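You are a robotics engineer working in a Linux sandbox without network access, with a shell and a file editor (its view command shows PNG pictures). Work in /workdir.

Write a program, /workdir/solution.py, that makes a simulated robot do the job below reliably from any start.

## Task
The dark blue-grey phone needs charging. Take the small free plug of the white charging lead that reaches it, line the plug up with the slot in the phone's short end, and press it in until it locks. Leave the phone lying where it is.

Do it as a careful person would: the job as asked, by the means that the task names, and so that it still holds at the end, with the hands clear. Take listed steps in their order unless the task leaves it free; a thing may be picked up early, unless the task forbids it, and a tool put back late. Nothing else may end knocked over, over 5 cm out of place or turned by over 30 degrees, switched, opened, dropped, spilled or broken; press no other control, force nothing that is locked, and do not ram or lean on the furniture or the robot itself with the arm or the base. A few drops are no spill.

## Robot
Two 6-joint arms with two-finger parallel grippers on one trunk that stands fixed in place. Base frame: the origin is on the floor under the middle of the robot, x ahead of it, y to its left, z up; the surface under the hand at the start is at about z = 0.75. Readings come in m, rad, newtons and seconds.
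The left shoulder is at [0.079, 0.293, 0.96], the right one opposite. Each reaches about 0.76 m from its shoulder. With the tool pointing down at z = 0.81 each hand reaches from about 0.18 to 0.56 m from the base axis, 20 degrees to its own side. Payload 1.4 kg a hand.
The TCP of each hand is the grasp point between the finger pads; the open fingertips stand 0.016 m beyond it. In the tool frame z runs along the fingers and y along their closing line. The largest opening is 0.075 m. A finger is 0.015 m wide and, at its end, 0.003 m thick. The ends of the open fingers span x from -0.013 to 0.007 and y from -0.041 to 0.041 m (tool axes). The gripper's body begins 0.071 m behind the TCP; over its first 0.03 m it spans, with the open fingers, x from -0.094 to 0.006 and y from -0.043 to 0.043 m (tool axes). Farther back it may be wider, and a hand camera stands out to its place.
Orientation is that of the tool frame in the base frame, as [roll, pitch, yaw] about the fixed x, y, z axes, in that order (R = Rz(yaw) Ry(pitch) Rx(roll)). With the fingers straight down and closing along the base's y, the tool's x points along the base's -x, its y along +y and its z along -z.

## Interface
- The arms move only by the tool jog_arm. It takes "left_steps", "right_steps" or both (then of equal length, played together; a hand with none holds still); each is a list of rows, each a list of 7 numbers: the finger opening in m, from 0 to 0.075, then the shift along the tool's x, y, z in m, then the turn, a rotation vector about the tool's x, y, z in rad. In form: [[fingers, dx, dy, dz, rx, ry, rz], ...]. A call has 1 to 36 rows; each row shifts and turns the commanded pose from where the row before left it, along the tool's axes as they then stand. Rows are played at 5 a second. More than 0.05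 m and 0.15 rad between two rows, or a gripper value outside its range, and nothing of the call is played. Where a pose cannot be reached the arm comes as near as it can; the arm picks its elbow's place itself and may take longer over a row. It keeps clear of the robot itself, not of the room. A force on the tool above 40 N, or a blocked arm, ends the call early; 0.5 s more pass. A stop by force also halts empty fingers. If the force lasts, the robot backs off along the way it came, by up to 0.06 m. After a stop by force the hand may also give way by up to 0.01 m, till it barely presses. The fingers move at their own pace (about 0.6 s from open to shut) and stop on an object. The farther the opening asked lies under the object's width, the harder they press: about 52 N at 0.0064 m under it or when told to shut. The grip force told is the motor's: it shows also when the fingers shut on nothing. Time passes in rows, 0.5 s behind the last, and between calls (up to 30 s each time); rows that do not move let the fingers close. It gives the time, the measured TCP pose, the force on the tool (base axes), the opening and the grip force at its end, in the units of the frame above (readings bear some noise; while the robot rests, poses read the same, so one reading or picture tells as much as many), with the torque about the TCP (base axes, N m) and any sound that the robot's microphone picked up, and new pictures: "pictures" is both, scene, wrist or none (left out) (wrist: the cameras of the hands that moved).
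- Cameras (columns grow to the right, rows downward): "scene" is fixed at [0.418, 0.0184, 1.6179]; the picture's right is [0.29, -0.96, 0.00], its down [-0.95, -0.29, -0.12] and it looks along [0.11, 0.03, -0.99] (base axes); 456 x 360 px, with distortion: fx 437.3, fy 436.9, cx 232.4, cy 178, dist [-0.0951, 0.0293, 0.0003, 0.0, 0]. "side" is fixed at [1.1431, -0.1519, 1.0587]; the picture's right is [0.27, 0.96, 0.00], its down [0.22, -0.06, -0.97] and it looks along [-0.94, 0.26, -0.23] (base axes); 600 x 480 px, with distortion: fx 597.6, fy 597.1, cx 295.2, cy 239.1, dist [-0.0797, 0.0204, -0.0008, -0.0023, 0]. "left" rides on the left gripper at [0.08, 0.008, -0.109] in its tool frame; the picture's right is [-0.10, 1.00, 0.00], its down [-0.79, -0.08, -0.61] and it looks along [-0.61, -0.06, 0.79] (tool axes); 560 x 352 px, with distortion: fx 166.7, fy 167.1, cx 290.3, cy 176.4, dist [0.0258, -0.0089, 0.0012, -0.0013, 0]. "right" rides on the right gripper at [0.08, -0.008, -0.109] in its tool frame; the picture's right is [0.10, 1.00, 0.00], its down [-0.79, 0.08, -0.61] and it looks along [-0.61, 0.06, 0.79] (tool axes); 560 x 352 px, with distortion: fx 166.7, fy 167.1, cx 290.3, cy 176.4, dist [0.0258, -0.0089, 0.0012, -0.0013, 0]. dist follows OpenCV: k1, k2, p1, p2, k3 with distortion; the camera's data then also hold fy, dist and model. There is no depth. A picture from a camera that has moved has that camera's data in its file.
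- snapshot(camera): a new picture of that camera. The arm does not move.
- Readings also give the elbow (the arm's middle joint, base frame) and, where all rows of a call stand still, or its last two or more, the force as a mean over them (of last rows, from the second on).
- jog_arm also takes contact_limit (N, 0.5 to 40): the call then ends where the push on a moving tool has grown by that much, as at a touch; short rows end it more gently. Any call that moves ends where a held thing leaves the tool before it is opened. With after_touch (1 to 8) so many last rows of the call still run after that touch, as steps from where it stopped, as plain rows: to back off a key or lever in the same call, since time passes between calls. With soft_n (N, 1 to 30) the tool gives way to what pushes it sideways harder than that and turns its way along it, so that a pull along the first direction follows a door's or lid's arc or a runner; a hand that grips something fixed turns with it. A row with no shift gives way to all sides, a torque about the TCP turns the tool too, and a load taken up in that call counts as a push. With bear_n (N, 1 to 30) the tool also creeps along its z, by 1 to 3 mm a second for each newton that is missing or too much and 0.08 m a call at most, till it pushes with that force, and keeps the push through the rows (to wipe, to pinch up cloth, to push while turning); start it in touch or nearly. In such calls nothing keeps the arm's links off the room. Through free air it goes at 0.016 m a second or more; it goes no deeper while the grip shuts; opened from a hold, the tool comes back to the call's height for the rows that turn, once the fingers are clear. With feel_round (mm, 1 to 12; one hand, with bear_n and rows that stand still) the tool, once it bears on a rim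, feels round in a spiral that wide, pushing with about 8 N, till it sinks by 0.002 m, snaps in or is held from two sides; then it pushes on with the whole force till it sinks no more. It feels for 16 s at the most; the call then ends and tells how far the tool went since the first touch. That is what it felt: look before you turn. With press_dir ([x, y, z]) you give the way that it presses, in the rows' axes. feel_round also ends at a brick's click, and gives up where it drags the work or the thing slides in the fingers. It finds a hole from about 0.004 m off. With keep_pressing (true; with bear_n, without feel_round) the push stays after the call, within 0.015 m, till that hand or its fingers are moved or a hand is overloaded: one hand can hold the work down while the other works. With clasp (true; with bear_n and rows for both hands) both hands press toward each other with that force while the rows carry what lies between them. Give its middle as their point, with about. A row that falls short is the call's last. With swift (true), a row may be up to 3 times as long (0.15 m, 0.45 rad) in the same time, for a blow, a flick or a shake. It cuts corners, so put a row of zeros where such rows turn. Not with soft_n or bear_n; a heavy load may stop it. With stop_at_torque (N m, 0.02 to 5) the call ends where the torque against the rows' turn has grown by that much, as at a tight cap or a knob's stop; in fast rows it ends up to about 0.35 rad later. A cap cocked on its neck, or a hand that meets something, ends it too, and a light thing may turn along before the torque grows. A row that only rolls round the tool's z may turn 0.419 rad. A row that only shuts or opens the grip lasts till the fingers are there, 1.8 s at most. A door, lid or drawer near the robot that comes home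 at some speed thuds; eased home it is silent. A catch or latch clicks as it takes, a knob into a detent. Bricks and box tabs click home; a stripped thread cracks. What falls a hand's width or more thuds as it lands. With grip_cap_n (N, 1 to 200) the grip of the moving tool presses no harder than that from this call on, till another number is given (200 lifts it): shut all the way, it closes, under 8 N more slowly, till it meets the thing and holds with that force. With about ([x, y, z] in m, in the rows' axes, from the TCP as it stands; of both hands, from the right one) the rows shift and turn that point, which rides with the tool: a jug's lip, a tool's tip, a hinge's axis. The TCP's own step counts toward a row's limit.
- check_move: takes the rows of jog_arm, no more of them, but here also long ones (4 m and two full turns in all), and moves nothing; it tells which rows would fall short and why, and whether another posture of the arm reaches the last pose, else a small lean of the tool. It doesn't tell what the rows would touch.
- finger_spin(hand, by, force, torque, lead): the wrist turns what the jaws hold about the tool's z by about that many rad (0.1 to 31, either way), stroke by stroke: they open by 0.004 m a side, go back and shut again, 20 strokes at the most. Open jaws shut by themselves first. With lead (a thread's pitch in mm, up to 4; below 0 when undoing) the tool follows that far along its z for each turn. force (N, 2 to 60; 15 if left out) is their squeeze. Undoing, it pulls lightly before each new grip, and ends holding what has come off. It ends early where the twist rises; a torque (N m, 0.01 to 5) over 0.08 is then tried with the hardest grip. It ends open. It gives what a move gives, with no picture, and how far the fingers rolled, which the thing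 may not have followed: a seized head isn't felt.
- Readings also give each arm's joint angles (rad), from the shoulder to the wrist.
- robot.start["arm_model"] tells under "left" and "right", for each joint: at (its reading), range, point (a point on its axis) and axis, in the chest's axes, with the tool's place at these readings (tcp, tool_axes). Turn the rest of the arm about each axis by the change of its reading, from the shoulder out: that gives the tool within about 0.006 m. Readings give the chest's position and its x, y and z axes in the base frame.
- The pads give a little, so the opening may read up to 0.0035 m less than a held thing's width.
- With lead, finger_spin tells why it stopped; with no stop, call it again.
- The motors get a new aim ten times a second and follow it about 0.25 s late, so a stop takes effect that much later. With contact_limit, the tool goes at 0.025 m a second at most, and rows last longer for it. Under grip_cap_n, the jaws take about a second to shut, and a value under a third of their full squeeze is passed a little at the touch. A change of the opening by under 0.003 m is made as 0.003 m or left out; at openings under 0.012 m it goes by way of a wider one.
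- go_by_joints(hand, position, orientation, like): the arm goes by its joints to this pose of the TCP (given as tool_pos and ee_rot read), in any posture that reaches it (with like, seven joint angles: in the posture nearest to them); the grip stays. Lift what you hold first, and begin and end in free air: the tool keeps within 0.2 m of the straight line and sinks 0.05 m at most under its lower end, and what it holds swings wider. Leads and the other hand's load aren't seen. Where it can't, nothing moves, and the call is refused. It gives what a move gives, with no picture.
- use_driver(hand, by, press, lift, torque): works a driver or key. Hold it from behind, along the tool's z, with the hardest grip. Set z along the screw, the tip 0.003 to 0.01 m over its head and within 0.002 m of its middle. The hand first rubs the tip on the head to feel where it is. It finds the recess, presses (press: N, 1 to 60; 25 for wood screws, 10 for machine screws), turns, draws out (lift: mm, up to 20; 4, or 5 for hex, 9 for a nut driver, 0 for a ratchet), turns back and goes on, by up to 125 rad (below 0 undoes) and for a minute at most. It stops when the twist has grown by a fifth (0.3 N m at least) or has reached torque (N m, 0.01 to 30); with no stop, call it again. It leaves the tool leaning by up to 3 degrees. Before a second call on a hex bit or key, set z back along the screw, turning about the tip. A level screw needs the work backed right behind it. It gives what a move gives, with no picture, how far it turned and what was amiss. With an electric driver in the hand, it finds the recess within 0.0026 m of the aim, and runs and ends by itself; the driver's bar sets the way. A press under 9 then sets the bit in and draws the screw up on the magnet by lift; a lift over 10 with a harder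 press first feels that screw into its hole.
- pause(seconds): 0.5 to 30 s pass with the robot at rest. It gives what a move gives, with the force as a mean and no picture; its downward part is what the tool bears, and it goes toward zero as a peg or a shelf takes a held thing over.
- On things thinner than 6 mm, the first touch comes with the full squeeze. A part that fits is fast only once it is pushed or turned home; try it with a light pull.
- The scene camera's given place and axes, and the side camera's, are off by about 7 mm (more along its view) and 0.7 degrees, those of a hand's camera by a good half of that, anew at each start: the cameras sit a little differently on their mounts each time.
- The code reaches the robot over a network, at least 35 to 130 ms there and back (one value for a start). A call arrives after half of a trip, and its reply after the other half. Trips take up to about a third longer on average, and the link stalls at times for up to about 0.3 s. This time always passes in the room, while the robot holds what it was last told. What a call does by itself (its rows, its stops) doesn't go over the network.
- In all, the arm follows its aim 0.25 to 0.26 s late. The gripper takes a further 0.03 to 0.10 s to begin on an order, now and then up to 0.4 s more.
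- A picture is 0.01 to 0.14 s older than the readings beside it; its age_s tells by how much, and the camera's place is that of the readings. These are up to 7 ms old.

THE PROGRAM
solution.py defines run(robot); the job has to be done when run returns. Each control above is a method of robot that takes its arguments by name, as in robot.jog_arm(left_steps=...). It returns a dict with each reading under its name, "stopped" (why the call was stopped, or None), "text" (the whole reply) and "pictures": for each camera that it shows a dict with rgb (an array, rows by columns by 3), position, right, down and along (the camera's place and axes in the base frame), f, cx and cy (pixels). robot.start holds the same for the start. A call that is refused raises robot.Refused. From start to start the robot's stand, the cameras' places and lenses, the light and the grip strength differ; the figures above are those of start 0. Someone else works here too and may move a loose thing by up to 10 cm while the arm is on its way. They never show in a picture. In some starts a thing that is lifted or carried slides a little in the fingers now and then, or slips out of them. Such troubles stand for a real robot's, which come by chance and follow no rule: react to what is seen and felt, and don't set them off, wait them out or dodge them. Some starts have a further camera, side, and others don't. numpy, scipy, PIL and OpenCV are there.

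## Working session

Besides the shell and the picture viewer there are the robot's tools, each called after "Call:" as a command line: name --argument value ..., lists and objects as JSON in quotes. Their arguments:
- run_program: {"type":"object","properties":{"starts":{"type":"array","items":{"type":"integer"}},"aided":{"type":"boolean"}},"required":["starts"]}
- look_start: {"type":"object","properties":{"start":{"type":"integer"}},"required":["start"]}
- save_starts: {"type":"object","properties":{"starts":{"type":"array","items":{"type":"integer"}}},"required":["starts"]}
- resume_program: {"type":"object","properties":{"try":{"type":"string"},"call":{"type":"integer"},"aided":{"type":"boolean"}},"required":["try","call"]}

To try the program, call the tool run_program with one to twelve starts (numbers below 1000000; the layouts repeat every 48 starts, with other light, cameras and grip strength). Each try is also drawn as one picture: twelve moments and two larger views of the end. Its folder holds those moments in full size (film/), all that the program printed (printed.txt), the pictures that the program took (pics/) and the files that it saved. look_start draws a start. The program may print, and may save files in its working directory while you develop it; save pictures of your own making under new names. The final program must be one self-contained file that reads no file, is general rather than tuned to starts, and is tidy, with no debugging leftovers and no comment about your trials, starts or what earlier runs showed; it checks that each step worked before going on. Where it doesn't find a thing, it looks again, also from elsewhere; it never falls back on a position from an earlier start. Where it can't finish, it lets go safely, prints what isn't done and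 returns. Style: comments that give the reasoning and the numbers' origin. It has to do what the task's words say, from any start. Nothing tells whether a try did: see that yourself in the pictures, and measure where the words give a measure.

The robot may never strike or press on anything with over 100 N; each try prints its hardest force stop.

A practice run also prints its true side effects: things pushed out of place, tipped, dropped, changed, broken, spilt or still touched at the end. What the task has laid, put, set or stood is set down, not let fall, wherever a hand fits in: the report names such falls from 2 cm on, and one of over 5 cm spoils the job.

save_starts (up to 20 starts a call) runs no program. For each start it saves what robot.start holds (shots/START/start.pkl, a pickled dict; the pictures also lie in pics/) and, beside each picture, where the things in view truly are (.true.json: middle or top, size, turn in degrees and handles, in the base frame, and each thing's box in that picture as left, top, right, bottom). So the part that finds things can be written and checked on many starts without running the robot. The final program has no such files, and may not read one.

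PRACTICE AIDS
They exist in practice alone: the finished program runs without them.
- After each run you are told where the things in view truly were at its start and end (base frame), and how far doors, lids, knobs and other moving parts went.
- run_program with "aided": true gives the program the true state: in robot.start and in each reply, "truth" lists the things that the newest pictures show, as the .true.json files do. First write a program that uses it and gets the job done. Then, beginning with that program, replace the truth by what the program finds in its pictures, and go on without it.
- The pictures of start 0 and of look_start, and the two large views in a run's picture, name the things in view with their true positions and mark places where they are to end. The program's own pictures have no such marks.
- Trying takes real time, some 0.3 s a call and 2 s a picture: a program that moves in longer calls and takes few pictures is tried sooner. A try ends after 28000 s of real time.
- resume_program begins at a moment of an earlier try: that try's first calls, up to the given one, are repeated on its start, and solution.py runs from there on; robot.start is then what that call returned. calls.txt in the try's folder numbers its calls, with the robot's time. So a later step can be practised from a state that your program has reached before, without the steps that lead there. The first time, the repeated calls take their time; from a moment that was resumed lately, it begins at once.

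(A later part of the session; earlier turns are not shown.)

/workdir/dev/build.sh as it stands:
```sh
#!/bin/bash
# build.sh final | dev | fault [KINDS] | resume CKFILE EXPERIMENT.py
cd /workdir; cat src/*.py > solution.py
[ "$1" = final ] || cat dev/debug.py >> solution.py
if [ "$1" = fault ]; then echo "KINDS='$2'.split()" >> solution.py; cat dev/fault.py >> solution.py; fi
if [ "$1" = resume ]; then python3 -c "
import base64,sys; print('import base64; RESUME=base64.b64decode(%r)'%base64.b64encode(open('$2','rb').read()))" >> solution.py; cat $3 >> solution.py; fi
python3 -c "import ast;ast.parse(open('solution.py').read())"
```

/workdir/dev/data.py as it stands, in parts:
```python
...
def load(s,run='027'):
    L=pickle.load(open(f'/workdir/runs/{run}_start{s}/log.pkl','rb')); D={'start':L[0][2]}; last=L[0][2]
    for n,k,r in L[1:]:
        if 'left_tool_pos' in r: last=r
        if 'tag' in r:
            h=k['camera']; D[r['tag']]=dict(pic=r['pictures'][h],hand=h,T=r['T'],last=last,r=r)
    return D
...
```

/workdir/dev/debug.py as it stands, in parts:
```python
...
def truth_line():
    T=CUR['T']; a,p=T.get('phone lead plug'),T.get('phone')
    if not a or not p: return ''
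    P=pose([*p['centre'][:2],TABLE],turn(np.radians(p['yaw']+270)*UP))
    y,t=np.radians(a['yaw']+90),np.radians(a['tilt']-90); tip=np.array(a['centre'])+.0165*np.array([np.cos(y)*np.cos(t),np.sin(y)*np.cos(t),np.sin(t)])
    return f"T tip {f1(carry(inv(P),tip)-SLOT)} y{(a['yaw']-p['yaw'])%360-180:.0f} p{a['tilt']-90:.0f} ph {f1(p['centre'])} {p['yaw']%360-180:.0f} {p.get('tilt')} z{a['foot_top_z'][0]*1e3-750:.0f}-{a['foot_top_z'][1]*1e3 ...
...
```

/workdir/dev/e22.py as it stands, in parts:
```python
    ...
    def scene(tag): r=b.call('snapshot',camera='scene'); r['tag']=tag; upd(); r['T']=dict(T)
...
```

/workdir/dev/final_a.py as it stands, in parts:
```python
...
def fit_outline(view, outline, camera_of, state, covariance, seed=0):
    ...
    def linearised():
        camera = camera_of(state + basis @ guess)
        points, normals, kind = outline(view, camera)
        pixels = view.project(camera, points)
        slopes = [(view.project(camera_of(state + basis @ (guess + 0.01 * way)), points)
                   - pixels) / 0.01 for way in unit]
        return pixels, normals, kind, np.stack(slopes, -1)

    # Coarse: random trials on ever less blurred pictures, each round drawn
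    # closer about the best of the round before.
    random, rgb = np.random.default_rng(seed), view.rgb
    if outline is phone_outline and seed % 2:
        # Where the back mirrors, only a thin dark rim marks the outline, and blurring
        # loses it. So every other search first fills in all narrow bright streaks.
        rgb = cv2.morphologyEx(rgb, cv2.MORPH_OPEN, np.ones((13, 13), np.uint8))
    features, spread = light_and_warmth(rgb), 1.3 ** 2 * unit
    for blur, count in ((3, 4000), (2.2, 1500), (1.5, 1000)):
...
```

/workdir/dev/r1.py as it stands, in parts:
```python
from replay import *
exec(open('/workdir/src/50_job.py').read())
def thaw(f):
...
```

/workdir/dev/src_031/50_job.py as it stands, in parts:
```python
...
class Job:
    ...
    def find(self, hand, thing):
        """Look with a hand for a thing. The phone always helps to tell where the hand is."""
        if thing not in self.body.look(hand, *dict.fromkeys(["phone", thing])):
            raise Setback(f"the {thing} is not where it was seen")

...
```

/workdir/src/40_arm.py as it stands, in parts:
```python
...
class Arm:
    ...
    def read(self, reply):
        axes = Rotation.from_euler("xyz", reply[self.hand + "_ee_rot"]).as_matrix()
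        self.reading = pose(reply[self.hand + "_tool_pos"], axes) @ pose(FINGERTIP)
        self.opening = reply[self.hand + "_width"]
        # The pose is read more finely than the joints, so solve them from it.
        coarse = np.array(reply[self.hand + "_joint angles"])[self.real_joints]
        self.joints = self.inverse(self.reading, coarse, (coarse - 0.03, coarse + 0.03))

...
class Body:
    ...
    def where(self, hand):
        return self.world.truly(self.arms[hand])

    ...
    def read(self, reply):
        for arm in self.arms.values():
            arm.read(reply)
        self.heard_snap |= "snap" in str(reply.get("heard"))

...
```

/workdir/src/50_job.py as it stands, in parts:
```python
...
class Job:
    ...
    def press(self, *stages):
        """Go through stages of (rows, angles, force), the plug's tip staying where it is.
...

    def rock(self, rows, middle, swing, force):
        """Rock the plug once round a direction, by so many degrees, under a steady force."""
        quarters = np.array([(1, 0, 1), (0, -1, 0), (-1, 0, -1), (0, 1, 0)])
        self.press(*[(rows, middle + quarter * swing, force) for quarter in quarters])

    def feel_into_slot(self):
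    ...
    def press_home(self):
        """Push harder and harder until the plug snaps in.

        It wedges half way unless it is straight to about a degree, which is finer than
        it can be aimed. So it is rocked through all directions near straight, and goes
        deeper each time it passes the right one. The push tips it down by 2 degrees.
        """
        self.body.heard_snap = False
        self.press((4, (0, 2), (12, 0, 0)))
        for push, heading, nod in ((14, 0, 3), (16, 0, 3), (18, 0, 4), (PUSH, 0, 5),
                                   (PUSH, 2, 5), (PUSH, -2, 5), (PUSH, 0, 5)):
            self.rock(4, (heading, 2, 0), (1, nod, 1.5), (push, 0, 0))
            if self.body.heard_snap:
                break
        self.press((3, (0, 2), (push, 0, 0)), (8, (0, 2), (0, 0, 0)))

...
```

Call:
run_program --starts '[200,201,202,203,204,205,206,207,208,209,210,211]'

```text
start 200: the program ran to its end; ended at 106 s after 57 calls; force stops 0; side effects: none; picture: runs/052_start200/film.png
truly, at the start (base frame, m): phone lead plug middle [0.54, 0.08, 0.753], turned -90.0 degrees; phone middle [0.48, 0.013, 0.754], turned 180.0 degrees; ink pad middle [0.484, -0.448, 0.757], turned -94.0 degrees; ink pad lid middle [0.56, -0.453, 0.753], turned to 179.5 degrees (shut 0.0, open 180.0); storage box lid middle [0.637, 0.366, 0.827], turned to 182.3 degrees (shut 0.0, open 182.0)
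truly, at the end (base frame, m): phone lead plug middle [0.477, -0.07, 0.754], turned 0.0 degrees; phone middle [0.477, 0.013, 0.754], turned 180.0 degrees; ink pad middle [0.484, -0.448, 0.757], turned -94.0 degrees; storage box lid middle [0.637, 0.366, 0.827], turned to 182.3 degrees (shut 0.0, open 182.0); ink pad lid middle [0.56, -0.453, 0.753], turned to 179.5 degrees (shut 0.0, open 180.0); storage box middle [0.628, 0.511, 0.798], turned -87.0 degrees; rubber stamp middle [0.7, -0.43, 0.789], turned -82.0 degrees
truly, parts that move: ink pad lid turns from 0 (shut) to 180 (open) degrees: 179.5 at the start, 179.5 to 179.5 on the way, 179.5 at the end; storage box lid turns from 0 (shut) to 182 (open) degrees: 182.3 at the start, 182.3 to 182.3 on the way, 182.3 at the end
Plugged in.

start 201: the program ran to its end; ended at 120 s after 68 calls; force stops 0; side effects: none; picture: runs/052_start201/film.png
truly, at the start (base frame, m): phone lead plug middle [0.59, 0.08, 0.753], turned -90.0 degrees; phone middle [0.53, 0.013, 0.754], turned 180.0 degrees
truly, at the end (base frame, m): phone lead plug middle [0.53, -0.069, 0.754], turned 1.0 degrees; phone middle [0.529, 0.015, 0.754], turned -179.0 degrees; ink pad middle [0.534, -0.448, 0.757], turned -94.0 degrees; ink pad lid middle [0.61, -0.453, 0.753], turned to 179.5 degrees (shut 0.0, open 180.0); storage box lid middle [0.687, 0.366, 0.827], turned to 182.3 degrees (shut 0.0, open 182.0); storage box middle [0.678, 0.511, 0.798], turned -87.0 degrees
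truly, parts that move: ink pad lid turns from 0 (shut) to 180 (open) degrees: 179.5 at the start, 179.5 to 179.5 on the way, 179.5 at the end; storage box lid turns from 0 (shut) to 182 (open) degrees: 182.3 at the start, 182.3 to 182.3 on the way, 182.3 at the end
Plugged in.

start 202: the program ran to its end; ended at 271 s after 152 calls; force stops 0; side effects: none; picture: runs/052_start202/film.png
truly, at the start (base frame, m): phone lead plug middle [0.64, 0.13, 0.753], turned -90.0 degrees; phone middle [0.58, 0.063, 0.754], turned 180.0 degrees
truly, at the end (base frame, m): phone lead plug middle [0.579, -0.02, 0.754], turned 2.0 degrees; phone middle [0.575, 0.063, 0.754], turned -178.0 degrees; ink pad middle [0.584, -0.398, 0.757], turned -94.0 degrees; ink pad lid middle [0.66, -0.403, 0.753], turned to 179.5 degrees (shut 0.0, open 180.0); storage box lid middle [0.737, 0.416, 0.827], turned to 182.3 degrees (shut 0.0, open 182.0)
truly, parts that move: ink pad lid turns from 0 (shut) to 180 (open) degrees: 179.5 at the start, 179.5 to 179.5 on the way, 179.5 at the end; storage box lid turns from 0 (shut) to 182 (open) degrees: 182.3 at the start, 182.3 to 182.3 on the way, 182.3 at the end
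Setback: stopped in row 16 (right hand): the arm was blocked (hand on something outside); the commanded pose is now the measured one
Plugged in.

start 203: the program ran to its end; ended at 122 s after 64 calls; force stops 0; side effects: none; picture: runs/052_start203/film.png
truly, at the start (base frame, m): phone lead plug middle [0.59, 0.03, 0.753], turned -90.0 degrees; phone middle [0.53, -0.037, 0.754], turned 180.0 degrees
truly, at the end (base frame, m): phone lead plug middle [0.528, -0.119, 0.754], turned -1.0 degrees; phone middle [0.528, -0.036, 0.754], turned 180.0 degrees; ink pad middle [0.534, -0.498, 0.757], turned -94.0 degrees; storage box lid middle [0.687, 0.316, 0.827], turned to 182.3 degrees (shut 0.0, open 182.0); ink pad lid middle [0.61, -0.503, 0.753], turned to 179.5 degrees (shut 0.0, open 180.0); storage box middle [0.678, 0.461, 0.798], turned -87.0 degrees
truly, parts that move: storage box lid turns from 0 (shut) to 182 (open) degrees: 182.3 at the start, 182.3 to 182.3 on the way, 182.3 at the end; ink pad lid turns from 0 (shut) to 180 (open) degrees: 179.5 at the start, 179.5 to 179.5 on the way, 179.5 at the end
Plugged in.

start 204: the program ran to its end; ended at 150 s after 83 calls; force stops 0; side effects: none; picture: runs/052_start204/film.png
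truly, at the start (base frame, m): phone lead plug middle [0.64, 0.08, 0.753], turned -90.0 degrees; phone middle [0.58, 0.013, 0.754], turned 180.0 degrees; ink pad middle [0.584, -0.448, 0.757], turned -94.0 degrees
truly, at the end (base frame, m): phone lead plug middle [0.581, -0.068, 0.754], turned 1.0 degrees; phone middle [0.579, 0.015, 0.754], turned -179.0 degrees; ink pad middle [0.584, -0.448, 0.757], turned -94.0 degrees; ink pad lid middle [0.66, -0.453, 0.753], turned to 179.5 degrees (shut 0.0, open 180.0); storage box lid middle [0.737, 0.366, 0.827], turned to 182.3 degrees (shut 0.0, open 182.0)
truly, parts that move: ink pad lid turns from 0 (shut) to 180 (open) degrees: 179.5 at the start, 179.5 to 179.5 on the way, 179.5 at the end; storage box lid turns from 0 (shut) to 182 (open) degrees: 182.3 at the start, 182.3 to 182.3 on the way, 182.3 at the end
Plugged in.

start 205: the program ran to its end; ended at 121 s after 66 calls; force stops 0; side effects: none; picture: runs/052_start205/film.png
truly, at the start (base frame, m): phone lead plug middle [0.54, 0.08, 0.753], turned -90.0 degrees; phone middle [0.48, 0.013, 0.754], turned -180.0 degrees; storage box lid middle [0.637, 0.366, 0.827], turned to 182.3 degrees (shut 0.0, open 182.0); ink pad middle [0.484, -0.447, 0.757], turned -94.0 degrees
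truly, at the end (base frame, m): phone lead plug middle [0.478, -0.068, 0.754], turned 0.0 degrees; phone middle [0.478, 0.015, 0.754], turned -180.0 degrees; ink pad middle [0.484, -0.447, 0.757], turned -94.0 degrees; storage box lid middle [0.637, 0.366, 0.827], turned to 182.3 degrees (shut 0.0, open 182.0); ink pad lid middle [0.56, -0.453, 0.753], turned to 179.5 degrees (shut 0.0, open 180.0); storage box middle [0.628, 0.511, 0.798], turned -87.0 degrees; rubber stamp middle [0.7, -0.43, 0.789], turned -82.0 degrees
truly, parts that move: storage box lid turns from 0 (shut) to 182 (open) degrees: 182.3 at the start, 182.3 to 182.3 on the way, 182.3 at the end; ink pad lid turns from 0 (shut) to 180 (open) degrees: 179.5 at the start, 179.5 to 179.5 on the way, 179.5 at the end
Plugged in.

start 206: the program ran to its end; ended at 119 s after 69 calls; force stops 0; side effects: none; picture: runs/052_start206/film.png
truly, at the start (base frame, m): phone lead plug middle [0.59, 0.08, 0.753], turned -90.0 degrees; phone middle [0.53, 0.013, 0.754], turned -180.0 degrees
truly, at the end (base frame, m): phone lead plug middle [0.529, -0.069, 0.754], turned 0.0 degrees; phone middle [0.529, 0.014, 0.754], turned -179.0 degrees; ink pad middle [0.534, -0.447, 0.757], turned -94.0 degrees; storage box lid middle [0.687, 0.366, 0.827], turned to 182.3 degrees (shut 0.0, open 182.0); ink pad lid middle [0.61, -0.453, 0.753], turned to 179.5 degrees (shut 0.0, open 180.0); storage box middle [0.678, 0.511, 0.798], turned -87.0 degrees
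truly, parts that move: storage box lid turns from 0 (shut) to 182 (open) degrees: 182.3 at the start, 182.3 to 182.3 on the way, 182.3 at the end; ink pad lid turns from 0 (shut) to 180 (open) degrees: 179.5 at the start, 179.5 to 179.5 on the way, 179.5 at the end
Plugged in.

start 207: the program ran to its end; ended at 148 s after 85 calls; force stops 0; side effects: none; picture: runs/052_start207/film.png
truly, at the start (base frame, m): phone lead plug middle [0.64, 0.13, 0.753], turned -90.0 degrees; phone middle [0.58, 0.063, 0.754], turned 180.0 degrees
truly, at the end (base frame, m): phone lead plug middle [0.578, -0.018, 0.754], turned -1.0 degrees; phone middle [0.578, 0.065, 0.754], turned 180.0 degrees; ink pad middle [0.584, -0.398, 0.757], turned -94.0 degrees; ink pad lid middle [0.66, -0.403, 0.753], turned to 179.5 degrees (shut 0.0, open 180.0); storage box lid middle [0.737, 0.416, 0.827], turned to 182.3 degrees (shut 0.0, open 182.0)
truly, parts that move: ink pad lid turns from 0 (shut) to 180 (open) degrees: 179.5 at the start, 179.5 to 179.5 on the way, 179.5 at the end; storage box lid turns from 0 (shut) to 182 (open) degrees: 182.3 at the start, 182.3 to 182.3 on the way, 182.3 at the end
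Plugged in.

start 208: the program ran to its end; ended at 106 s after 59 calls; force stops 0; side effects: none; picture: runs/052_start208/film.png
truly, at the start (base frame, m): phone lead plug middle [0.59, 0.03, 0.753], turned -90.0 degrees; phone middle [0.53, -0.037, 0.754], turned 180.0 degrees; storage box lid middle [0.687, 0.316, 0.827], turned to 182.3 degrees (shut 0.0, open 182.0)
truly, at the end (base frame, m): phone lead plug middle [0.53, -0.118, 0.754], turned 0.0 degrees; phone middle [0.529, -0.035, 0.754], turned -180.0 degrees; ink pad middle [0.534, -0.498, 0.757], turned -94.0 degrees; storage box lid middle [0.687, 0.316, 0.827], turned to 182.3 degrees (shut 0.0, open 182.0); ink pad lid middle [0.61, -0.503, 0.753], turned to 179.5 degrees (shut 0.0, open 180.0); storage box middle [0.678, 0.461, 0.798], turned -87.0 degrees
truly, parts that move: storage box lid turns from 0 (shut) to 182 (open) degrees: 182.3 at the start, 182.3 to 182.3 on the way, 182.3 at the end; ink pad lid turns from 0 (shut) to 180 (open) degrees: 179.5 at the start, 179.5 to 179.5 on the way, 179.5 at the end
Plugged in.

start 209: the program ran to its end; ended at 173 s after 98 calls; force stops 0; side effects: none; picture: runs/052_start209/film.png
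truly, at the start (base frame, m): phone lead plug middle [0.64, 0.08, 0.753], turned -90.0 degrees; phone middle [0.58, 0.013, 0.754], turned 180.0 degrees; ink pad middle [0.584, -0.448, 0.757], turned -94.0 degrees
truly, at the end (base frame, m): phone lead plug middle [0.581, -0.069, 0.754], turned 1.0 degrees; phone middle [0.58, 0.014, 0.754], turned -179.0 degrees; ink pad middle [0.584, -0.448, 0.757], turned -94.0 degrees; ink pad lid middle [0.66, -0.453, 0.753], turned to 179.5 degrees (shut 0.0, open 180.0); storage box lid middle [0.737, 0.366, 0.827], turned to 182.3 degrees (shut 0.0, open 182.0)
truly, parts that move: ink pad lid turns from 0 (shut) to 180 (open) degrees: 179.5 at the start, 179.5 to 179.5 on the way, 179.5 at the end; storage box lid turns from 0 (shut) to 182 (open) degrees: 182.3 at the start, 182.3 to 182.3 on the way, 182.3 at the end
Setback: stopped in row 16 (right hand): the arm was blocked; the commanded pose is now the measured one
Plugged in.

start 210: the program ran to its end; ended at 106 s after 59 calls; force stops 0; side effects: none; picture: runs/052_start210/film.png
truly, at the start (base frame, m): phone lead plug middle [0.54, 0.08, 0.753], turned -90.0 degrees; phone middle [0.48, 0.013, 0.754], turned -180.0 degrees; memo note middle [0.507, 0.693, 0.75], its own corners [[0.488, 0.643, 0.75], [0.557, 0.674, 0.75], [0.527, 0.743, 0.75], [0.457, 0.713, 0.75]], 100% lying open; ink pad middle [0.484, -0.447, 0.757], turned -94.0 degrees; storage box lid middle [0.637, 0.366, 0.827], turned to 182.3 degrees (shut 0.0, open 182.0); storage box middle [0.628, 0.511, 0.798], turned -87.0 degrees; gel pen middle [0.538, 0.708, 0.755], turned 113.0 degrees
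truly, at the end (base frame, m): phone lead plug middle [0.48, -0.069, 0.754], turned 0.0 degrees; phone middle [0.479, 0.014, 0.754], turned -180.0 degrees; ink pad middle [0.484, -0.447, 0.757], turned -94.0 degrees; storage box lid middle [0.637, 0.366, 0.827], turned to 182.3 degrees (shut 0.0, open 182.0); ink pad lid middle [0.56, -0.453, 0.753], turned to 179.5 degrees (shut 0.0, open 180.0); storage box middle [0.628, 0.511, 0.798], turned -87.0 degrees; rubber stamp middle [0.7, -0.43, 0.789], turned -82.0 degrees
truly, parts that move: storage box lid turns from 0 (shut) to 182 (open) degrees: 182.3 at the start, 182.3 to 182.3 on the way, 182.3 at the end; ink pad lid turns from 0 (shut) to 180 (open) degrees: 179.5 at the start, 179.5 to 179.5 on the way, 179.5 at the end
Plugged in.

start 211: the program ran to its end; ended at 136 s after 79 calls; force stops 0; side effects: none; picture: runs/052_start211/film.png
truly, at the start (base frame, m): phone lead plug middle [0.59, 0.08, 0.753], turned -90.0 degrees; phone middle [0.53, 0.013, 0.754], turned 180.0 degrees; storage box lid middle [0.687, 0.366, 0.827], turned to 182.3 degrees (shut 0.0, open 182.0)
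truly, at the end (base frame, m): phone lead plug middle [0.529, -0.069, 0.754], turned -1.0 degrees; phone middle [0.53, 0.014, 0.754], turned 180.0 degrees; ink pad middle [0.534, -0.448, 0.757], turned -94.0 degrees; ink pad lid middle [0.61, -0.453, 0.753], turned to 179.5 degrees (shut 0.0, open 180.0); storage box lid middle [0.687, 0.366, 0.827], turned to 182.3 degrees (shut 0.0, open 182.0); storage box middle [0.678, 0.511, 0.798], turned -87.0 degrees
truly, parts that move: storage box lid turns from 0 (shut) to 182 (open) degrees: 182.3 at the start, 182.3 to 182.3 on the way, 182.3 at the end; ink pad lid turns from 0 (shut) to 180 (open) degrees: 179.5 at the start, 179.5 to 179.5 on the way, 179.5 at the end
Plugged in.
```

```bash
cd /workdir; ls runs/052_start202/pics | tail -4; cat > dev/ends.py <<'E'
# the last scene picture of each try, enlarged about the phone
import sys,glob,cv2,json,numpy as np
ims=[]
for d in sorted(glob.glob(f'/workdir/runs/{sys.argv[1]}*'),key=lambda d:int(d.split('start')[1])):
    f=sorted(glob.glob(d+'/pics/*scene.png'))[-1]; im=cv2.imread(f); j=json.load(open(f[:-4]+'.json')); j=j.get('camera',j)
    p=np.array([0.53,-0.02,0.75])-j['position']; z=p@j['along']; u,v=int(j['f']*(p@j['right'])/z+j['cx']),int(j['f']*(p@j['down'])/z+j['cy'])
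    c=cv2.resize(cv2.getRectSubPix(im,(180,130),(u,v)),None,fx=1.8,fy=1.8,interpolation=cv2.INTER_CUBIC); c=cv2.convertScaleAbs(c,alpha=1.4)
    cv2.putText(c,d.split('start')[1],(4,16),0,.55,(0,255,255),1); ims.append(c)
while len(ims)%4: ims.append(ims[0]*0)
cv2.imwrite('/workdir/view/a.png',np.vstack([np.hstack(ims[i:i+4]) for i in range(0,len(ims),4)]))
E
python3 dev/ends.py 052; dev/build.sh dev
```

```text
160_right.json
160_right.png
183_scene.json
183_scene.png
```

View /workdir/view/a.png

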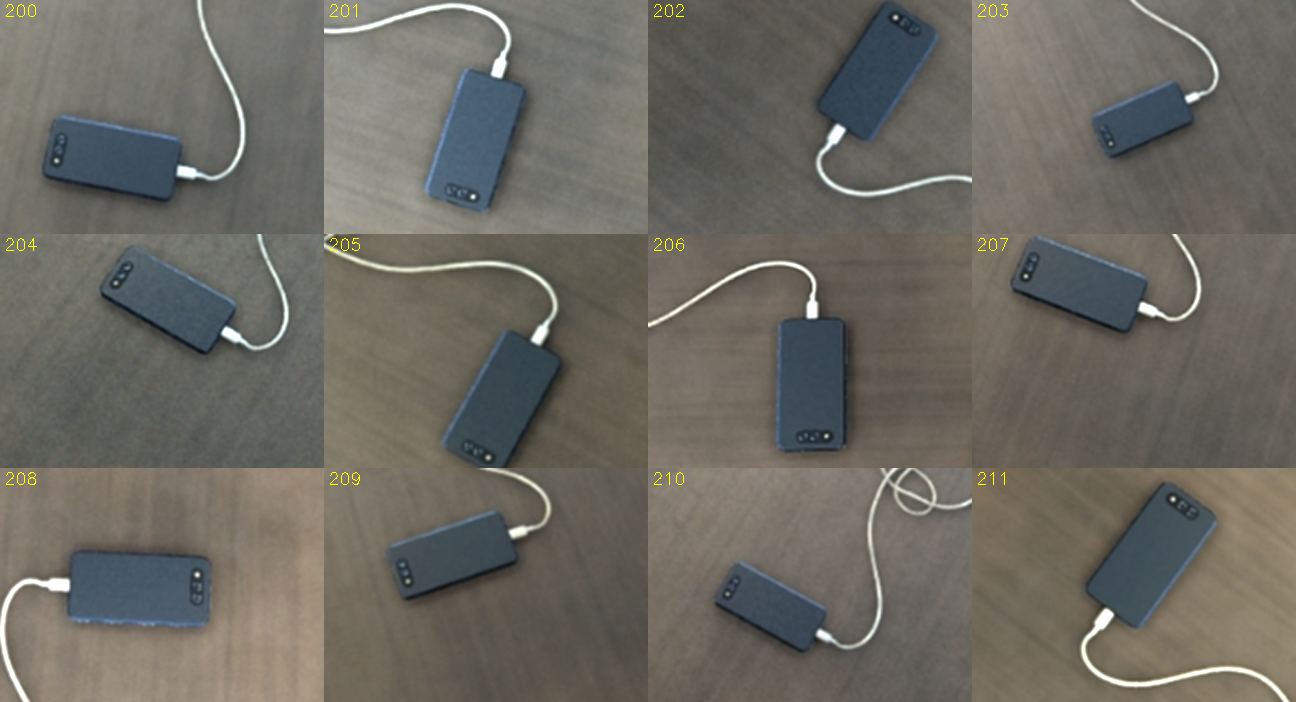

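Call:
run_program --starts '[202,209]' --aided true

```text
start 202: the program ran to its end; ended at 156 s after 84 calls; force stops 0; side effects: none; picture: runs/053_start202/film.png
truly, at the start (base frame, m): phone lead plug middle [0.64, 0.13, 0.753], turned -90.0 degrees; phone middle [0.58, 0.063, 0.754], turned 180.0 degrees
truly, at the end (base frame, m): phone lead plug middle [0.579, -0.018, 0.754], turned 1.0 degrees; phone middle [0.577, 0.065, 0.754], turned -179.0 degrees; ink pad middle [0.584, -0.398, 0.757], turned -94.0 degrees; ink pad lid middle [0.66, -0.403, 0.753], turned to 179.5 degrees (shut 0.0, open 180.0); storage box lid middle [0.737, 0.416, 0.827], turned to 182.3 degrees (shut 0.0, open 182.0)
truly, parts that move: ink pad lid turns from 0 (shut) to 180 (open) degrees: 179.5 at the start, 179.5 to 179.5 on the way, 179.5 at the end; storage box lid turns from 0 (shut) to 182 (open) degrees: 182.3 at the start, 182.3 to 182.3 on the way, 182.3 at the end
Plugged in.

start 209: the program ran to its end; ended at 158 s after 85 calls; force stops 0; side effects: none; picture: runs/053_start209/film.png
truly, at the start (base frame, m): phone lead plug middle [0.64, 0.08, 0.753], turned -90.0 degrees; phone middle [0.58, 0.013, 0.754], turned 180.0 degrees; ink pad middle [0.584, -0.448, 0.757], turned -94.0 degrees
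truly, at the end (base frame, m): phone lead plug middle [0.58, -0.069, 0.754], turned 1.0 degrees; phone middle [0.579, 0.014, 0.754], turned -179.0 degrees; ink pad middle [0.584, -0.448, 0.757], turned -94.0 degrees; ink pad lid middle [0.66, -0.453, 0.753], turned to 179.5 degrees (shut 0.0, open 180.0); storage box lid middle [0.737, 0.366, 0.827], turned to 182.3 degrees (shut 0.0, open 182.0)
truly, parts that move: ink pad lid turns from 0 (shut) to 180 (open) degrees: 179.5 at the start, 179.5 to 179.5 on the way, 179.5 at the end; storage box lid turns from 0 (shut) to 182 (open) degrees: 182.3 at the start, 182.3 to 182.3 on the way, 182.3 at the end
Plugged in.
```

```bash
cd /workdir; ls runs/052_start202; grep -n -i -B3 -A2 "block\|stop" runs/052_start202/calls.txt | cut -c1-200 | head -20; python3 - <<'E'
import glob,re
rows=[]
for d in sorted(glob.glob('runs/04[4-9]_*')+glob.glob('runs/05[013]_*')):
    push=None; home=False
    for l in open(d+'/trace.txt'):
        if l.startswith('press_home'): home=True
        if l.startswith('let_go'): home=False
        if l.startswith('press ('): push=re.findall(r'\(([\d.]+), 0, 0\)',l); continue
        m=re.search(r' r16 \[.*?\] l\S+ r\S+ h\S+ lead \[(.*?)\] d(\d+) q3 (\S+) F(\[.*?\])',l)
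        if m and home: rows.append((int(m[2]),push,m[3],m[4],m[1],d[5:],'SNAP' if 'snap' in l else '',l[l.find('stopped'):][:70] if 'stopped' in l else ''))
print(len(rows))
for r in sorted(rows,key=lambda r:(not r[-1],-r[0]))[:16]: print(*r)
import collections
print(collections.Counter(r[1][0] for r in rows if r[-2]))
E
```

```text
calls.txt
film
film.png
pics
printed.txt
solution.py
161
119 ['18'] 0.79 [3.7 -1.0 1.2]  100   16  -58 -116 -313   -4 045_start25 SNAP stopped in row 16 (right hand): the arm was blocked (hand on something
119 ['18'] 0.84 [1.8 0.1 0.8]   98  -11   -9 -170 -301    3 046_start25 SNAP stopped in row 16 (right hand): the arm was blocked (hand on something
116 ['18'] 0.97 [4.9 -0.4 0.2]  100   13  -33  -86 -338   -5 044_start17 SNAP stopped in row 16 (right hand): the arm was blocked (hand on something
113 ['19.0'] 0.87 [-9.8 -18.7 0.3]  100  -20   -6 -191 -271   10 046_start68 SNAP 
112 ['18'] 0.58 [-6.5 -16.7 0.8]  101  -17    6 -140 -279    2 044_start15 SNAP 
112 ['19.0'] 0.92 [-1.7 -14.8 0.0]   99    0  -27 -119 -307   -1 048_start103 SNAP 
112 ['19.0'] 0.98 [7.6 -15.3 -0.7]  102    4  -27  -91 -307   -3 048_start108 SNAP 
111 ['18'] 0.80 [-11.2 -17.5 1.3]   98    2  -40 -108 -276  -16 051_start106 SNAP 
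110 ['18'] 0.86 [-3.9 -15.9 1.5]   94   -4  -38 -158 -266    2 046_start20 SNAP 
109 ['18'] 0.78 [-7.2 -17.2 1.1]  100    9  -35  -82 -298   -9 045_start22 SNAP 
109 ['18'] 0.85 [-5.3 -16.1 1.0]   94  -21    3 -195 -268    5 046_start68  
109 ['18'] 0.93 [0.1 -14.2 0.9]   96    8  -42 -101 -302  -10 048_start103  
108 ['18'] 0.79 [-7.4 -15.7 1.0]  100    7  -36  -85 -289   -8 046_start27 SNAP 
108 ['18'] 0.87 [-0.6 -14.9 1.2]   94  -11  -22 -167 -262    3 047_start1028 SNAP 
108 ['18'] 0.88 [-12.8 -16.8 0.4]   97    2  -34 -103 -288   -6 047_start11042 SNAP 
108 ['18'] 0.96 [-13.6 -17.4 1.0]  100   -1  -22  -96 -286   -5 048_start108  
Counter({'18': 32, '16': 19, '19.0': 6})
```

```bash
cd /workdir; cp -r src dev/src_052; python3 - <<'E'
def sub(path,old,new):
    s=open(path).read(); assert s.count(old)==1,(path,old,s.count(old)); open(path,'w').write(s.replace(old,new))
J='/workdir/src/50_job.py'
sub(J,'''    def rock(self, rows, middle, swing, force):
        """Rock the plug once round a direction, by so many degrees, under a steady force."""
        quarters = np.array([(1, 0, 1), (0, -1, 0), (-1, 0, -1), (0, 1, 0)])
        self.press(*[(rows, middle + quarter * swing, force) for quarter in quarters])
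''','''    def rock(self, rows, middle, swing, force, *then):
        """Rock the plug once round a direction under a steady force; more stages may follow."""
        quarters = np.array([(1, 0, 1), (0, -1, 0), (-1, 0, -1), (0, 1, 0)])
        self.press(*[(rows, middle + quarter * swing, force) for quarter in quarters], *then)
''')
sub(J,'''        self.press((4, (0, 2), (12, 0, 0)))
''','''        # Calls end on a lighter push: at rest under the full one, the arm counts as blocked.
        lightly = (3, (0, 2), (13, 0, 0))
        self.press(lightly)
''')
sub(J,'''(1, nod, 1.5), (push, 0, 0))
''','''(1, nod, 1.5), (push, 0, 0), lightly)
''')
E
cat > dev/x1.py <<'E'
def experiment(job):
    job.taken_at=job.body.where(job.phone_hand)
    try: job.press_home()
    except Setback as s: print('Setback',s)
    print('snap',job.body.heard_snap,truth_line())
E
ls runs/046_start25/ck*press_home* runs/044_start17/ck*press_home* runs/045_start25/ck*press_home*; dev/build.sh resume runs/046_start25/ck_*_press_home.pkl dev/x1.py
```

```text
runs/044_start17/ck_115_press_home.pkl
runs/045_start25/ck_064_press_home.pkl
runs/046_start25/ck_075_press_home.pkl
```

Call:
resume_program --try "046_start25" --call 75 --aided true

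```text
start 25: the program ran to its end; ended at 144 s after 5 calls; force stops 0; side effects: phone is still touched; phone lead plug is still touched; picture: runs/054_start25/film.png
truly, at the start (base frame, m): phone lead plug middle [0.64, 0.13, 0.753], turned -90.0 degrees; phone middle [0.58, 0.063, 0.754], turned 180.0 degrees
truly, at the end (base frame, m): phone lead plug middle [0.579, -0.016, 0.754], turned -1.0 degrees; phone middle [0.579, 0.067, 0.754], turned -180.0 degrees; phone lead middle [0.875, -0.116, 0.755]; storage box lid middle [0.737, 0.416, 0.827], turned to 182.3 degrees (shut 0.0, open 182.0); ink pad middle [0.584, -0.398, 0.757], turned -94.0 degrees; ink pad lid middle [0.66, -0.403, 0.753], turned to 179.5 degrees (shut 0.0, open 180.0); rubber stamp middle [0.8, -0.38, 0.789], turned -82.0 degrees
truly, parts that move: ink pad lid turns from 0 (shut) to 180 (open) degrees: 179.5 at the start, 179.5 to 179.5 on the way, 179.5 at the end; storage box lid turns from 0 (shut) to 182 (open) degrees: 182.3 at the start, 182.3 to 182.3 on the way, 182.3 at the end
snap True T tip [6.5 -0.3 0.1] y-1 p1 ph [579.0 67.0 754.0] 0 90 z1-7/9
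```

```bash
cd /workdir; dev/build.sh resume runs/045_start25/ck_064_press_home.pkl dev/x1.py
```

```text
(no output)
```

Call:
resume_program --try "045_start25" --call 64 --aided true

```text
start 25: the program ran to its end; ended at 129 s after 4 calls; force stops 0; side effects: phone is still touched; phone lead plug is still touched; picture: runs/055_start25/film.png
truly, at the start (base frame, m): phone lead plug middle [0.64, 0.13, 0.753], turned -90.0 degrees; phone middle [0.58, 0.063, 0.754], turned 180.0 degrees
truly, at the end (base frame, m): phone lead plug middle [0.579, -0.018, 0.754], turned 0.0 degrees; phone middle [0.579, 0.065, 0.754], turned -180.0 degrees; phone lead middle [0.875, -0.116, 0.755]; storage box lid middle [0.737, 0.416, 0.827], turned to 182.3 degrees (shut 0.0, open 182.0); ink pad middle [0.584, -0.398, 0.757], turned -94.0 degrees; ink pad lid middle [0.66, -0.403, 0.753], turned to 179.5 degrees (shut 0.0, open 180.0); rubber stamp middle [0.8, -0.38, 0.789], turned -82.0 degrees
truly, parts that move: ink pad lid turns from 0 (shut) to 180 (open) degrees: 179.5 at the start, 179.5 to 179.5 on the way, 179.5 at the end; storage box lid turns from 0 (shut) to 182 (open) degrees: 182.3 at the start, 182.3 to 182.3 on the way, 182.3 at the end
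snap True T tip [6.5 0.0 0.1] y0 p1 ph [579.0 65.0 754.0] 0 90 z1-7/9
```

```bash
cd /workdir; dev/build.sh resume runs/044_start17/ck_115_press_home.pkl dev/x1.py
```

```text
(no output)
```

Call:
resume_program --try "044_start17" --call 115 --aided true

```text
start 17: the program ran to its end; ended at 197 s after 5 calls; force stops 0; side effects: phone is still touched; phone lead plug is still touched; picture: runs/056_start17/film.png
truly, at the start (base frame, m): phone lead plug middle [0.64, 0.08, 0.753], turned -90.0 degrees; phone middle [0.58, 0.013, 0.754], turned 180.0 degrees
truly, at the end (base frame, m): phone lead plug middle [0.585, -0.066, 0.754], turned 1.0 degrees; phone middle [0.582, 0.017, 0.754], turned -178.0 degrees; phone lead middle [0.875, -0.167, 0.755]; storage box lid middle [0.737, 0.366, 0.827], turned to 182.3 degrees (shut 0.0, open 182.0); ink pad middle [0.584, -0.448, 0.757], turned -94.0 degrees; ink pad lid middle [0.66, -0.453, 0.753], turned to 179.5 degrees (shut 0.0, open 180.0); rubber stamp middle [0.8, -0.43, 0.789], turned -82.0 degrees
truly, parts that move: ink pad lid turns from 0 (shut) to 180 (open) degrees: 179.5 at the start, 179.5 to 179.5 on the way, 179.5 at the end; storage box lid turns from 0 (shut) to 182 (open) degrees: 182.3 at the start, 182.3 to 182.3 on the way, 182.3 at the end
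snap True T tip [6.4 -0.4 0.4] y-1 p2 ph [582.0 17.0 754.0] 2 90 z0-7/9
```

```bash
cd /workdir; sed -i 's/# Coarse: random trials on ever less blurred pictures, each round drawn/# Coarse: random guesses on ever less blurred pictures, each round drawn/; s/\btrials\b/draws/g' src/20_vision.py; dev/build.sh final; awk 'length>100{print FILENAME":"FNR": "length}' solution.py; sed -n '/def press_home/,/def seated/p' solution.py; diff dev/final_a.py solution.py | grep -c '^>'; cp solution.py dev/final_b.py
```

```text
    def press_home(self):
        """Push harder and harder until the plug snaps in.

        It wedges half way unless it is straight to about a degree, which is finer than
        it can be aimed. So it is rocked through all directions near straight, and goes
        deeper each time it passes the right one. The push tips it down by 2 degrees.
        """
        self.body.heard_snap = False
        # Calls end on a lighter push: at rest under the full one, the arm counts as blocked.
        lightly = (3, (0, 2), (13, 0, 0))
        self.press(lightly)
        for push, heading, nod in ((14, 0, 3), (16, 0, 3), (18, 0, 4), (PUSH, 0, 5),
                                   (PUSH, 2, 5), (PUSH, -2, 5), (PUSH, 0, 5)):
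            self.rock(4, (heading, 2, 0), (1, nod, 1.5), (push, 0, 0), lightly)
            if self.body.heard_snap:
                break
        self.press((3, (0, 2), (push, 0, 0)), (8, (0, 2), (0, 0, 0)))

    def seated(self):
12
```

Call:
run_program --starts '[288,289,290,291,292,293,295,298,300,303,305,308]'

```text
start 288: the program ran to its end; ended at 166 s after 88 calls; force stops 0; side effects: none; picture: runs/057_start288/film.png
truly, at the start (base frame, m): phone lead plug middle [0.64, 0.13, 0.753], turned -90.0 degrees; phone middle [0.58, 0.063, 0.754], turned 180.0 degrees
truly, at the end (base frame, m): phone lead plug middle [0.579, -0.021, 0.754], turned 0.0 degrees; phone middle [0.578, 0.062, 0.754], turned -179.0 degrees; ink pad middle [0.584, -0.398, 0.757], turned -94.0 degrees; ink pad lid middle [0.66, -0.403, 0.753], turned to 179.5 degrees (shut 0.0, open 180.0); storage box lid middle [0.737, 0.416, 0.827], turned to 182.3 degrees (shut 0.0, open 182.0)
truly, parts that move: ink pad lid turns from 0 (shut) to 180 (open) degrees: 179.5 at the start, 179.5 to 179.5 on the way, 179.5 at the end; storage box lid turns from 0 (shut) to 182 (open) degrees: 182.3 at the start, 182.3 to 182.3 on the way, 182.3 at the end
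Plugged in.

start 289: the program ran to its end; ended at 111 s after 60 calls; force stops 0; side effects: none; picture: runs/057_start289/film.png
truly, at the start (base frame, m): phone lead plug middle [0.59, 0.03, 0.753], turned -90.0 degrees; phone middle [0.53, -0.037, 0.754], turned 180.0 degrees; ink pad middle [0.534, -0.498, 0.757], turned -94.0 degrees; storage box lid middle [0.687, 0.316, 0.827], turned to 182.3 degrees (shut 0.0, open 182.0)
truly, at the end (base frame, m): phone lead plug middle [0.529, -0.118, 0.754], turned 1.0 degrees; phone middle [0.527, -0.035, 0.754], turned -179.0 degrees; ink pad middle [0.534, -0.498, 0.757], turned -94.0 degrees; storage box lid middle [0.687, 0.316, 0.827], turned to 182.3 degrees (shut 0.0, open 182.0); ink pad lid middle [0.61, -0.503, 0.753], turned to 179.5 degrees (shut 0.0, open 180.0); storage box middle [0.678, 0.461, 0.798], turned -87.0 degrees
truly, parts that move: storage box lid turns from 0 (shut) to 182 (open) degrees: 182.3 at the start, 182.3 to 182.3 on the way, 182.3 at the end; ink pad lid turns from 0 (shut) to 180 (open) degrees: 179.5 at the start, 179.5 to 179.5 on the way, 179.5 at the end; black pen button slides from 0 (shut) to 7 (open) mm: -0 at the start, -0 to -0 on the way, -0 at the end
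Plugged in.

start 290: the program ran to its end; ended at 150 s after 79 calls; force stops 0; side effects: none; picture: runs/057_start290/film.png
truly, at the start (base frame, m): phone lead plug middle [0.64, 0.08, 0.753], turned -90.0 degrees; phone middle [0.58, 0.013, 0.754], turned 180.0 degrees; ink pad middle [0.584, -0.448, 0.757], turned -94.0 degrees
truly, at the end (base frame, m): phone lead plug middle [0.579, -0.069, 0.754], turned 1.0 degrees; phone middle [0.578, 0.015, 0.754], turned -179.0 degrees; ink pad middle [0.584, -0.448, 0.757], turned -94.0 degrees; ink pad lid middle [0.66, -0.453, 0.753], turned to 179.5 degrees (shut 0.0, open 180.0); storage box lid middle [0.737, 0.366, 0.827], turned to 182.3 degrees (shut 0.0, open 182.0)
truly, parts that move: ink pad lid turns from 0 (shut) to 180 (open) degrees: 179.5 at the start, 179.5 to 179.5 on the way, 179.5 at the end; storage box lid turns from 0 (shut) to 182 (open) degrees: 182.3 at the start, 182.3 to 182.3 on the way, 182.3 at the end
Plugged in.

start 291: the program ran to its end; ended at 125 s after 72 calls; force stops 0; side effects: none; picture: runs/057_start291/film.png
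truly, at the start (base frame, m): phone lead plug middle [0.54, 0.08, 0.753], turned -90.0 degrees; phone middle [0.48, 0.013, 0.754], turned 180.0 degrees; ink pad middle [0.484, -0.448, 0.757], turned -94.0 degrees; ink pad lid middle [0.56, -0.453, 0.753], turned to 179.5 degrees (shut 0.0, open 180.0); storage box lid middle [0.637, 0.366, 0.827], turned to 182.3 degrees (shut 0.0, open 182.0)
truly, at the end (base frame, m): phone lead plug middle [0.479, -0.069, 0.754], turned 0.0 degrees; phone middle [0.479, 0.014, 0.754], turned 180.0 degrees; ink pad middle [0.484, -0.448, 0.757], turned -94.0 degrees; storage box lid middle [0.637, 0.366, 0.827], turned to 182.3 degrees (shut 0.0, open 182.0); ink pad lid middle [0.56, -0.453, 0.753], turned to 179.5 degrees (shut 0.0, open 180.0); storage box middle [0.628, 0.511, 0.798], turned -87.0 degrees; rubber stamp middle [0.7, -0.43, 0.789], turned -82.0 degrees
truly, parts that move: ink pad lid turns from 0 (shut) to 180 (open) degrees: 179.5 at the start, 179.5 to 179.5 on the way, 179.5 at the end; storage box lid turns from 0 (shut) to 182 (open) degrees: 182.3 at the start, 182.3 to 182.3 on the way, 182.3 at the end
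Plugged in.

start 292: the program ran to its end; ended at 122 s after 65 calls; force stops 0; side effects: none; picture: runs/057_start292/film.png
truly, at the start (base frame, m): phone lead plug middle [0.59, 0.08, 0.753], turned -90.0 degrees; phone middle [0.53, 0.013, 0.754], turned 180.0 degrees; ink pad middle [0.534, -0.448, 0.757], turned -94.0 degrees; ink pad lid middle [0.61, -0.453, 0.753], turned to 179.5 degrees (shut 0.0, open 180.0)
truly, at the end (base frame, m): phone lead plug middle [0.53, -0.068, 0.754], turned 0.0 degrees; phone middle [0.529, 0.015, 0.754], turned -180.0 degrees; ink pad middle [0.534, -0.448, 0.757], turned -94.0 degrees; ink pad lid middle [0.61, -0.453, 0.753], turned to 179.5 degrees (shut 0.0, open 180.0); storage box lid middle [0.687, 0.366, 0.827], turned to 182.3 degrees (shut 0.0, open 182.0); storage box middle [0.678, 0.511, 0.798], turned -87.0 degrees
truly, parts that move: ink pad lid turns from 0 (shut) to 180 (open) degrees: 179.5 at the start, 179.5 to 179.5 on the way, 179.5 at the end; storage box lid turns from 0 (shut) to 182 (open) degrees: 182.3 at the start, 182.3 to 182.3 on the way, 182.3 at the end
Plugged in.

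start 293: the program ran to its end; ended at 185 s after 96 calls; force stops 0; side effects: none; picture: runs/057_start293/film.png
truly, at the start (base frame, m): phone lead plug middle [0.64, 0.13, 0.753], turned -90.0 degrees; phone middle [0.58, 0.063, 0.754], turned -180.0 degrees
truly, at the end (base frame, m): phone lead plug middle [0.581, -0.019, 0.754], turned 1.0 degrees; phone middle [0.579, 0.065, 0.754], turned -179.0 degrees; ink pad middle [0.584, -0.397, 0.757], turned -94.0 degrees; ink pad lid middle [0.66, -0.403, 0.753], turned to 179.5 degrees (shut 0.0, open 180.0); storage box lid middle [0.737, 0.416, 0.827], turned to 182.3 degrees (shut 0.0, open 182.0)
truly, parts that move: ink pad lid turns from 0 (shut) to 180 (open) degrees: 179.5 at the start, 179.5 to 179.5 on the way, 179.5 at the end; storage box lid turns from 0 (shut) to 182 (open) degrees: 182.3 at the start, 182.3 to 182.3 on the way, 182.3 at the end
Plugged in.

start 295: the program ran to its end; ended at 151 s after 83 calls; force stops 0; side effects: none; picture: runs/057_start295/film.png
truly, at the start (base frame, m): phone lead plug middle [0.64, 0.08, 0.753], turned -90.0 degrees; phone middle [0.58, 0.013, 0.754], turned 180.0 degrees
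truly, at the end (base frame, m): phone lead plug middle [0.579, -0.068, 0.754], turned 1.0 degrees; phone middle [0.578, 0.015, 0.754], turned -179.0 degrees; ink pad middle [0.584, -0.448, 0.757], turned -94.0 degrees; ink pad lid middle [0.66, -0.453, 0.753], turned to 179.5 degrees (shut 0.0, open 180.0); storage box lid middle [0.737, 0.366, 0.827], turned to 182.3 degrees (shut 0.0, open 182.0)
truly, parts that move: ink pad lid turns from 0 (shut) to 180 (open) degrees: 179.5 at the start, 179.5 to 179.5 on the way, 179.5 at the end; storage box lid turns from 0 (shut) to 182 (open) degrees: 182.3 at the start, 182.3 to 182.3 on the way, 182.3 at the end
Plugged in.

start 298: the program ran to its end; ended at 153 s after 81 calls; force stops 0; side effects: none; picture: runs/057_start298/film.png
truly, at the start (base frame, m): phone lead plug middle [0.64, 0.13, 0.753], turned -90.0 degrees; phone middle [0.58, 0.063, 0.754], turned 180.0 degrees
truly, at the end (base frame, m): phone lead plug middle [0.579, -0.022, 0.754], turned 0.0 degrees; phone middle [0.579, 0.062, 0.754], turned -180.0 degrees; ink pad middle [0.584, -0.398, 0.757], turned -94.0 degrees; ink pad lid middle [0.66, -0.403, 0.753], turned to 179.5 degrees (shut 0.0, open 180.0); storage box lid middle [0.737, 0.416, 0.827], turned to 182.3 degrees (shut 0.0, open 182.0)
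truly, parts that move: ink pad lid turns from 0 (shut) to 180 (open) degrees: 179.5 at the start, 179.5 to 179.5 on the way, 179.5 at the end; storage box lid turns from 0 (shut) to 182 (open) degrees: 182.3 at the start, 182.3 to 182.3 on the way, 182.3 at the end
Plugged in.

start 300: the program ran to its end; ended at 156 s after 85 calls; force stops 0; side effects: none; picture: runs/057_start300/film.png
truly, at the start (base frame, m): phone lead plug middle [0.64, 0.08, 0.753], turned -90.0 degrees; phone middle [0.58, 0.013, 0.754], turned 180.0 degrees
truly, at the end (base frame, m): phone lead plug middle [0.581, -0.068, 0.754], turned 2.0 degrees; phone middle [0.579, 0.016, 0.754], turned -178.0 degrees; ink pad middle [0.584, -0.448, 0.757], turned -94.0 degrees; ink pad lid middle [0.66, -0.453, 0.753], turned to 179.5 degrees (shut 0.0, open 180.0); storage box lid middle [0.737, 0.366, 0.827], turned to 182.3 degrees (shut 0.0, open 182.0)
truly, parts that move: ink pad lid turns from 0 (shut) to 180 (open) degrees: 179.5 at the start, 179.5 to 179.5 on the way, 179.5 at the end; storage box lid turns from 0 (shut) to 182 (open) degrees: 182.3 at the start, 182.3 to 182.3 on the way, 182.3 at the end
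Plugged in.

start 303: the program ran to its end; ended at 146 s after 80 calls; force stops 0; side effects: none; picture: runs/057_start303/film.png
truly, at the start (base frame, m): phone lead plug middle [0.64, 0.13, 0.753], turned -90.0 degrees; phone middle [0.58, 0.063, 0.754], turned -180.0 degrees; ink pad middle [0.584, -0.397, 0.757], turned -94.0 degrees
truly, at the end (base frame, m): phone lead plug middle [0.577, -0.018, 0.754], turned -1.0 degrees; phone middle [0.578, 0.065, 0.754], turned 179.0 degrees; ink pad middle [0.584, -0.397, 0.757], turned -94.0 degrees; ink pad lid middle [0.66, -0.403, 0.753], turned to 179.5 degrees (shut 0.0, open 180.0); storage box lid middle [0.737, 0.416, 0.827], turned to 182.3 degrees (shut 0.0, open 182.0)
truly, parts that move: ink pad lid turns from 0 (shut) to 180 (open) degrees: 179.5 at the start, 179.5 to 179.5 on the way, 179.5 at the end; storage box lid turns from 0 (shut) to 182 (open) degrees: 182.3 at the start, 182.3 to 182.3 on the way, 182.3 at the end
Plugged in.

start 305: the program ran to its end; ended at 150 s after 83 calls; force stops 0; side effects: none; picture: runs/057_start305/film.png
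truly, at the start (base frame, m): phone lead plug middle [0.64, 0.08, 0.753], turned -90.0 degrees; phone middle [0.58, 0.013, 0.754], turned 180.0 degrees; storage box lid middle [0.737, 0.366, 0.827], turned to 182.3 degrees (shut 0.0, open 182.0)
truly, at the end (base frame, m): phone lead plug middle [0.58, -0.069, 0.754], turned -1.0 degrees; phone middle [0.579, 0.015, 0.754], turned -180.0 degrees; ink pad middle [0.584, -0.448, 0.757], turned -94.0 degrees; ink pad lid middle [0.66, -0.453, 0.753], turned to 179.5 degrees (shut 0.0, open 180.0); storage box lid middle [0.737, 0.366, 0.827], turned to 182.3 degrees (shut 0.0, open 182.0)
truly, parts that move: storage box lid turns from 0 (shut) to 182 (open) degrees: 182.3 at the start, 182.3 to 182.3 on the way, 182.3 at the end; ink pad lid turns from 0 (shut) to 180 (open) degrees: 179.5 at the start, 179.5 to 179.5 on the way, 179.5 at the end
Plugged in.

start 308: the program ran to its end; ended at 170 s after 87 calls; force stops 0; side effects: none; picture: runs/057_start308/film.png
truly, at the start (base frame, m): phone lead plug middle [0.64, 0.13, 0.753], turned -90.0 degrees; phone middle [0.58, 0.063, 0.754], turned -180.0 degrees
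truly, at the end (base frame, m): phone lead plug middle [0.584, -0.018, 0.754], turned 0.0 degrees; phone middle [0.584, 0.065, 0.754], turned -180.0 degrees; ink pad middle [0.584, -0.397, 0.757], turned -94.0 degrees; ink pad lid middle [0.66, -0.403, 0.753], turned to 179.5 degrees (shut 0.0, open 180.0); storage box lid middle [0.737, 0.416, 0.827], turned to 182.3 degrees (shut 0.0, open 182.0)
truly, parts that move: ink pad lid turns from 0 (shut) to 180 (open) degrees: 179.5 at the start, 179.5 to 179.5 on the way, 179.5 at the end; storage box lid turns from 0 (shut) to 182 (open) degrees: 182.3 at the start, 182.3 to 182.3 on the way, 182.3 at the end
Plugged in.
```

```bash
cd /workdir; python3 dev/ends.py 057; cmp solution.py dev/final_b.py && echo same
```

```text
same
```

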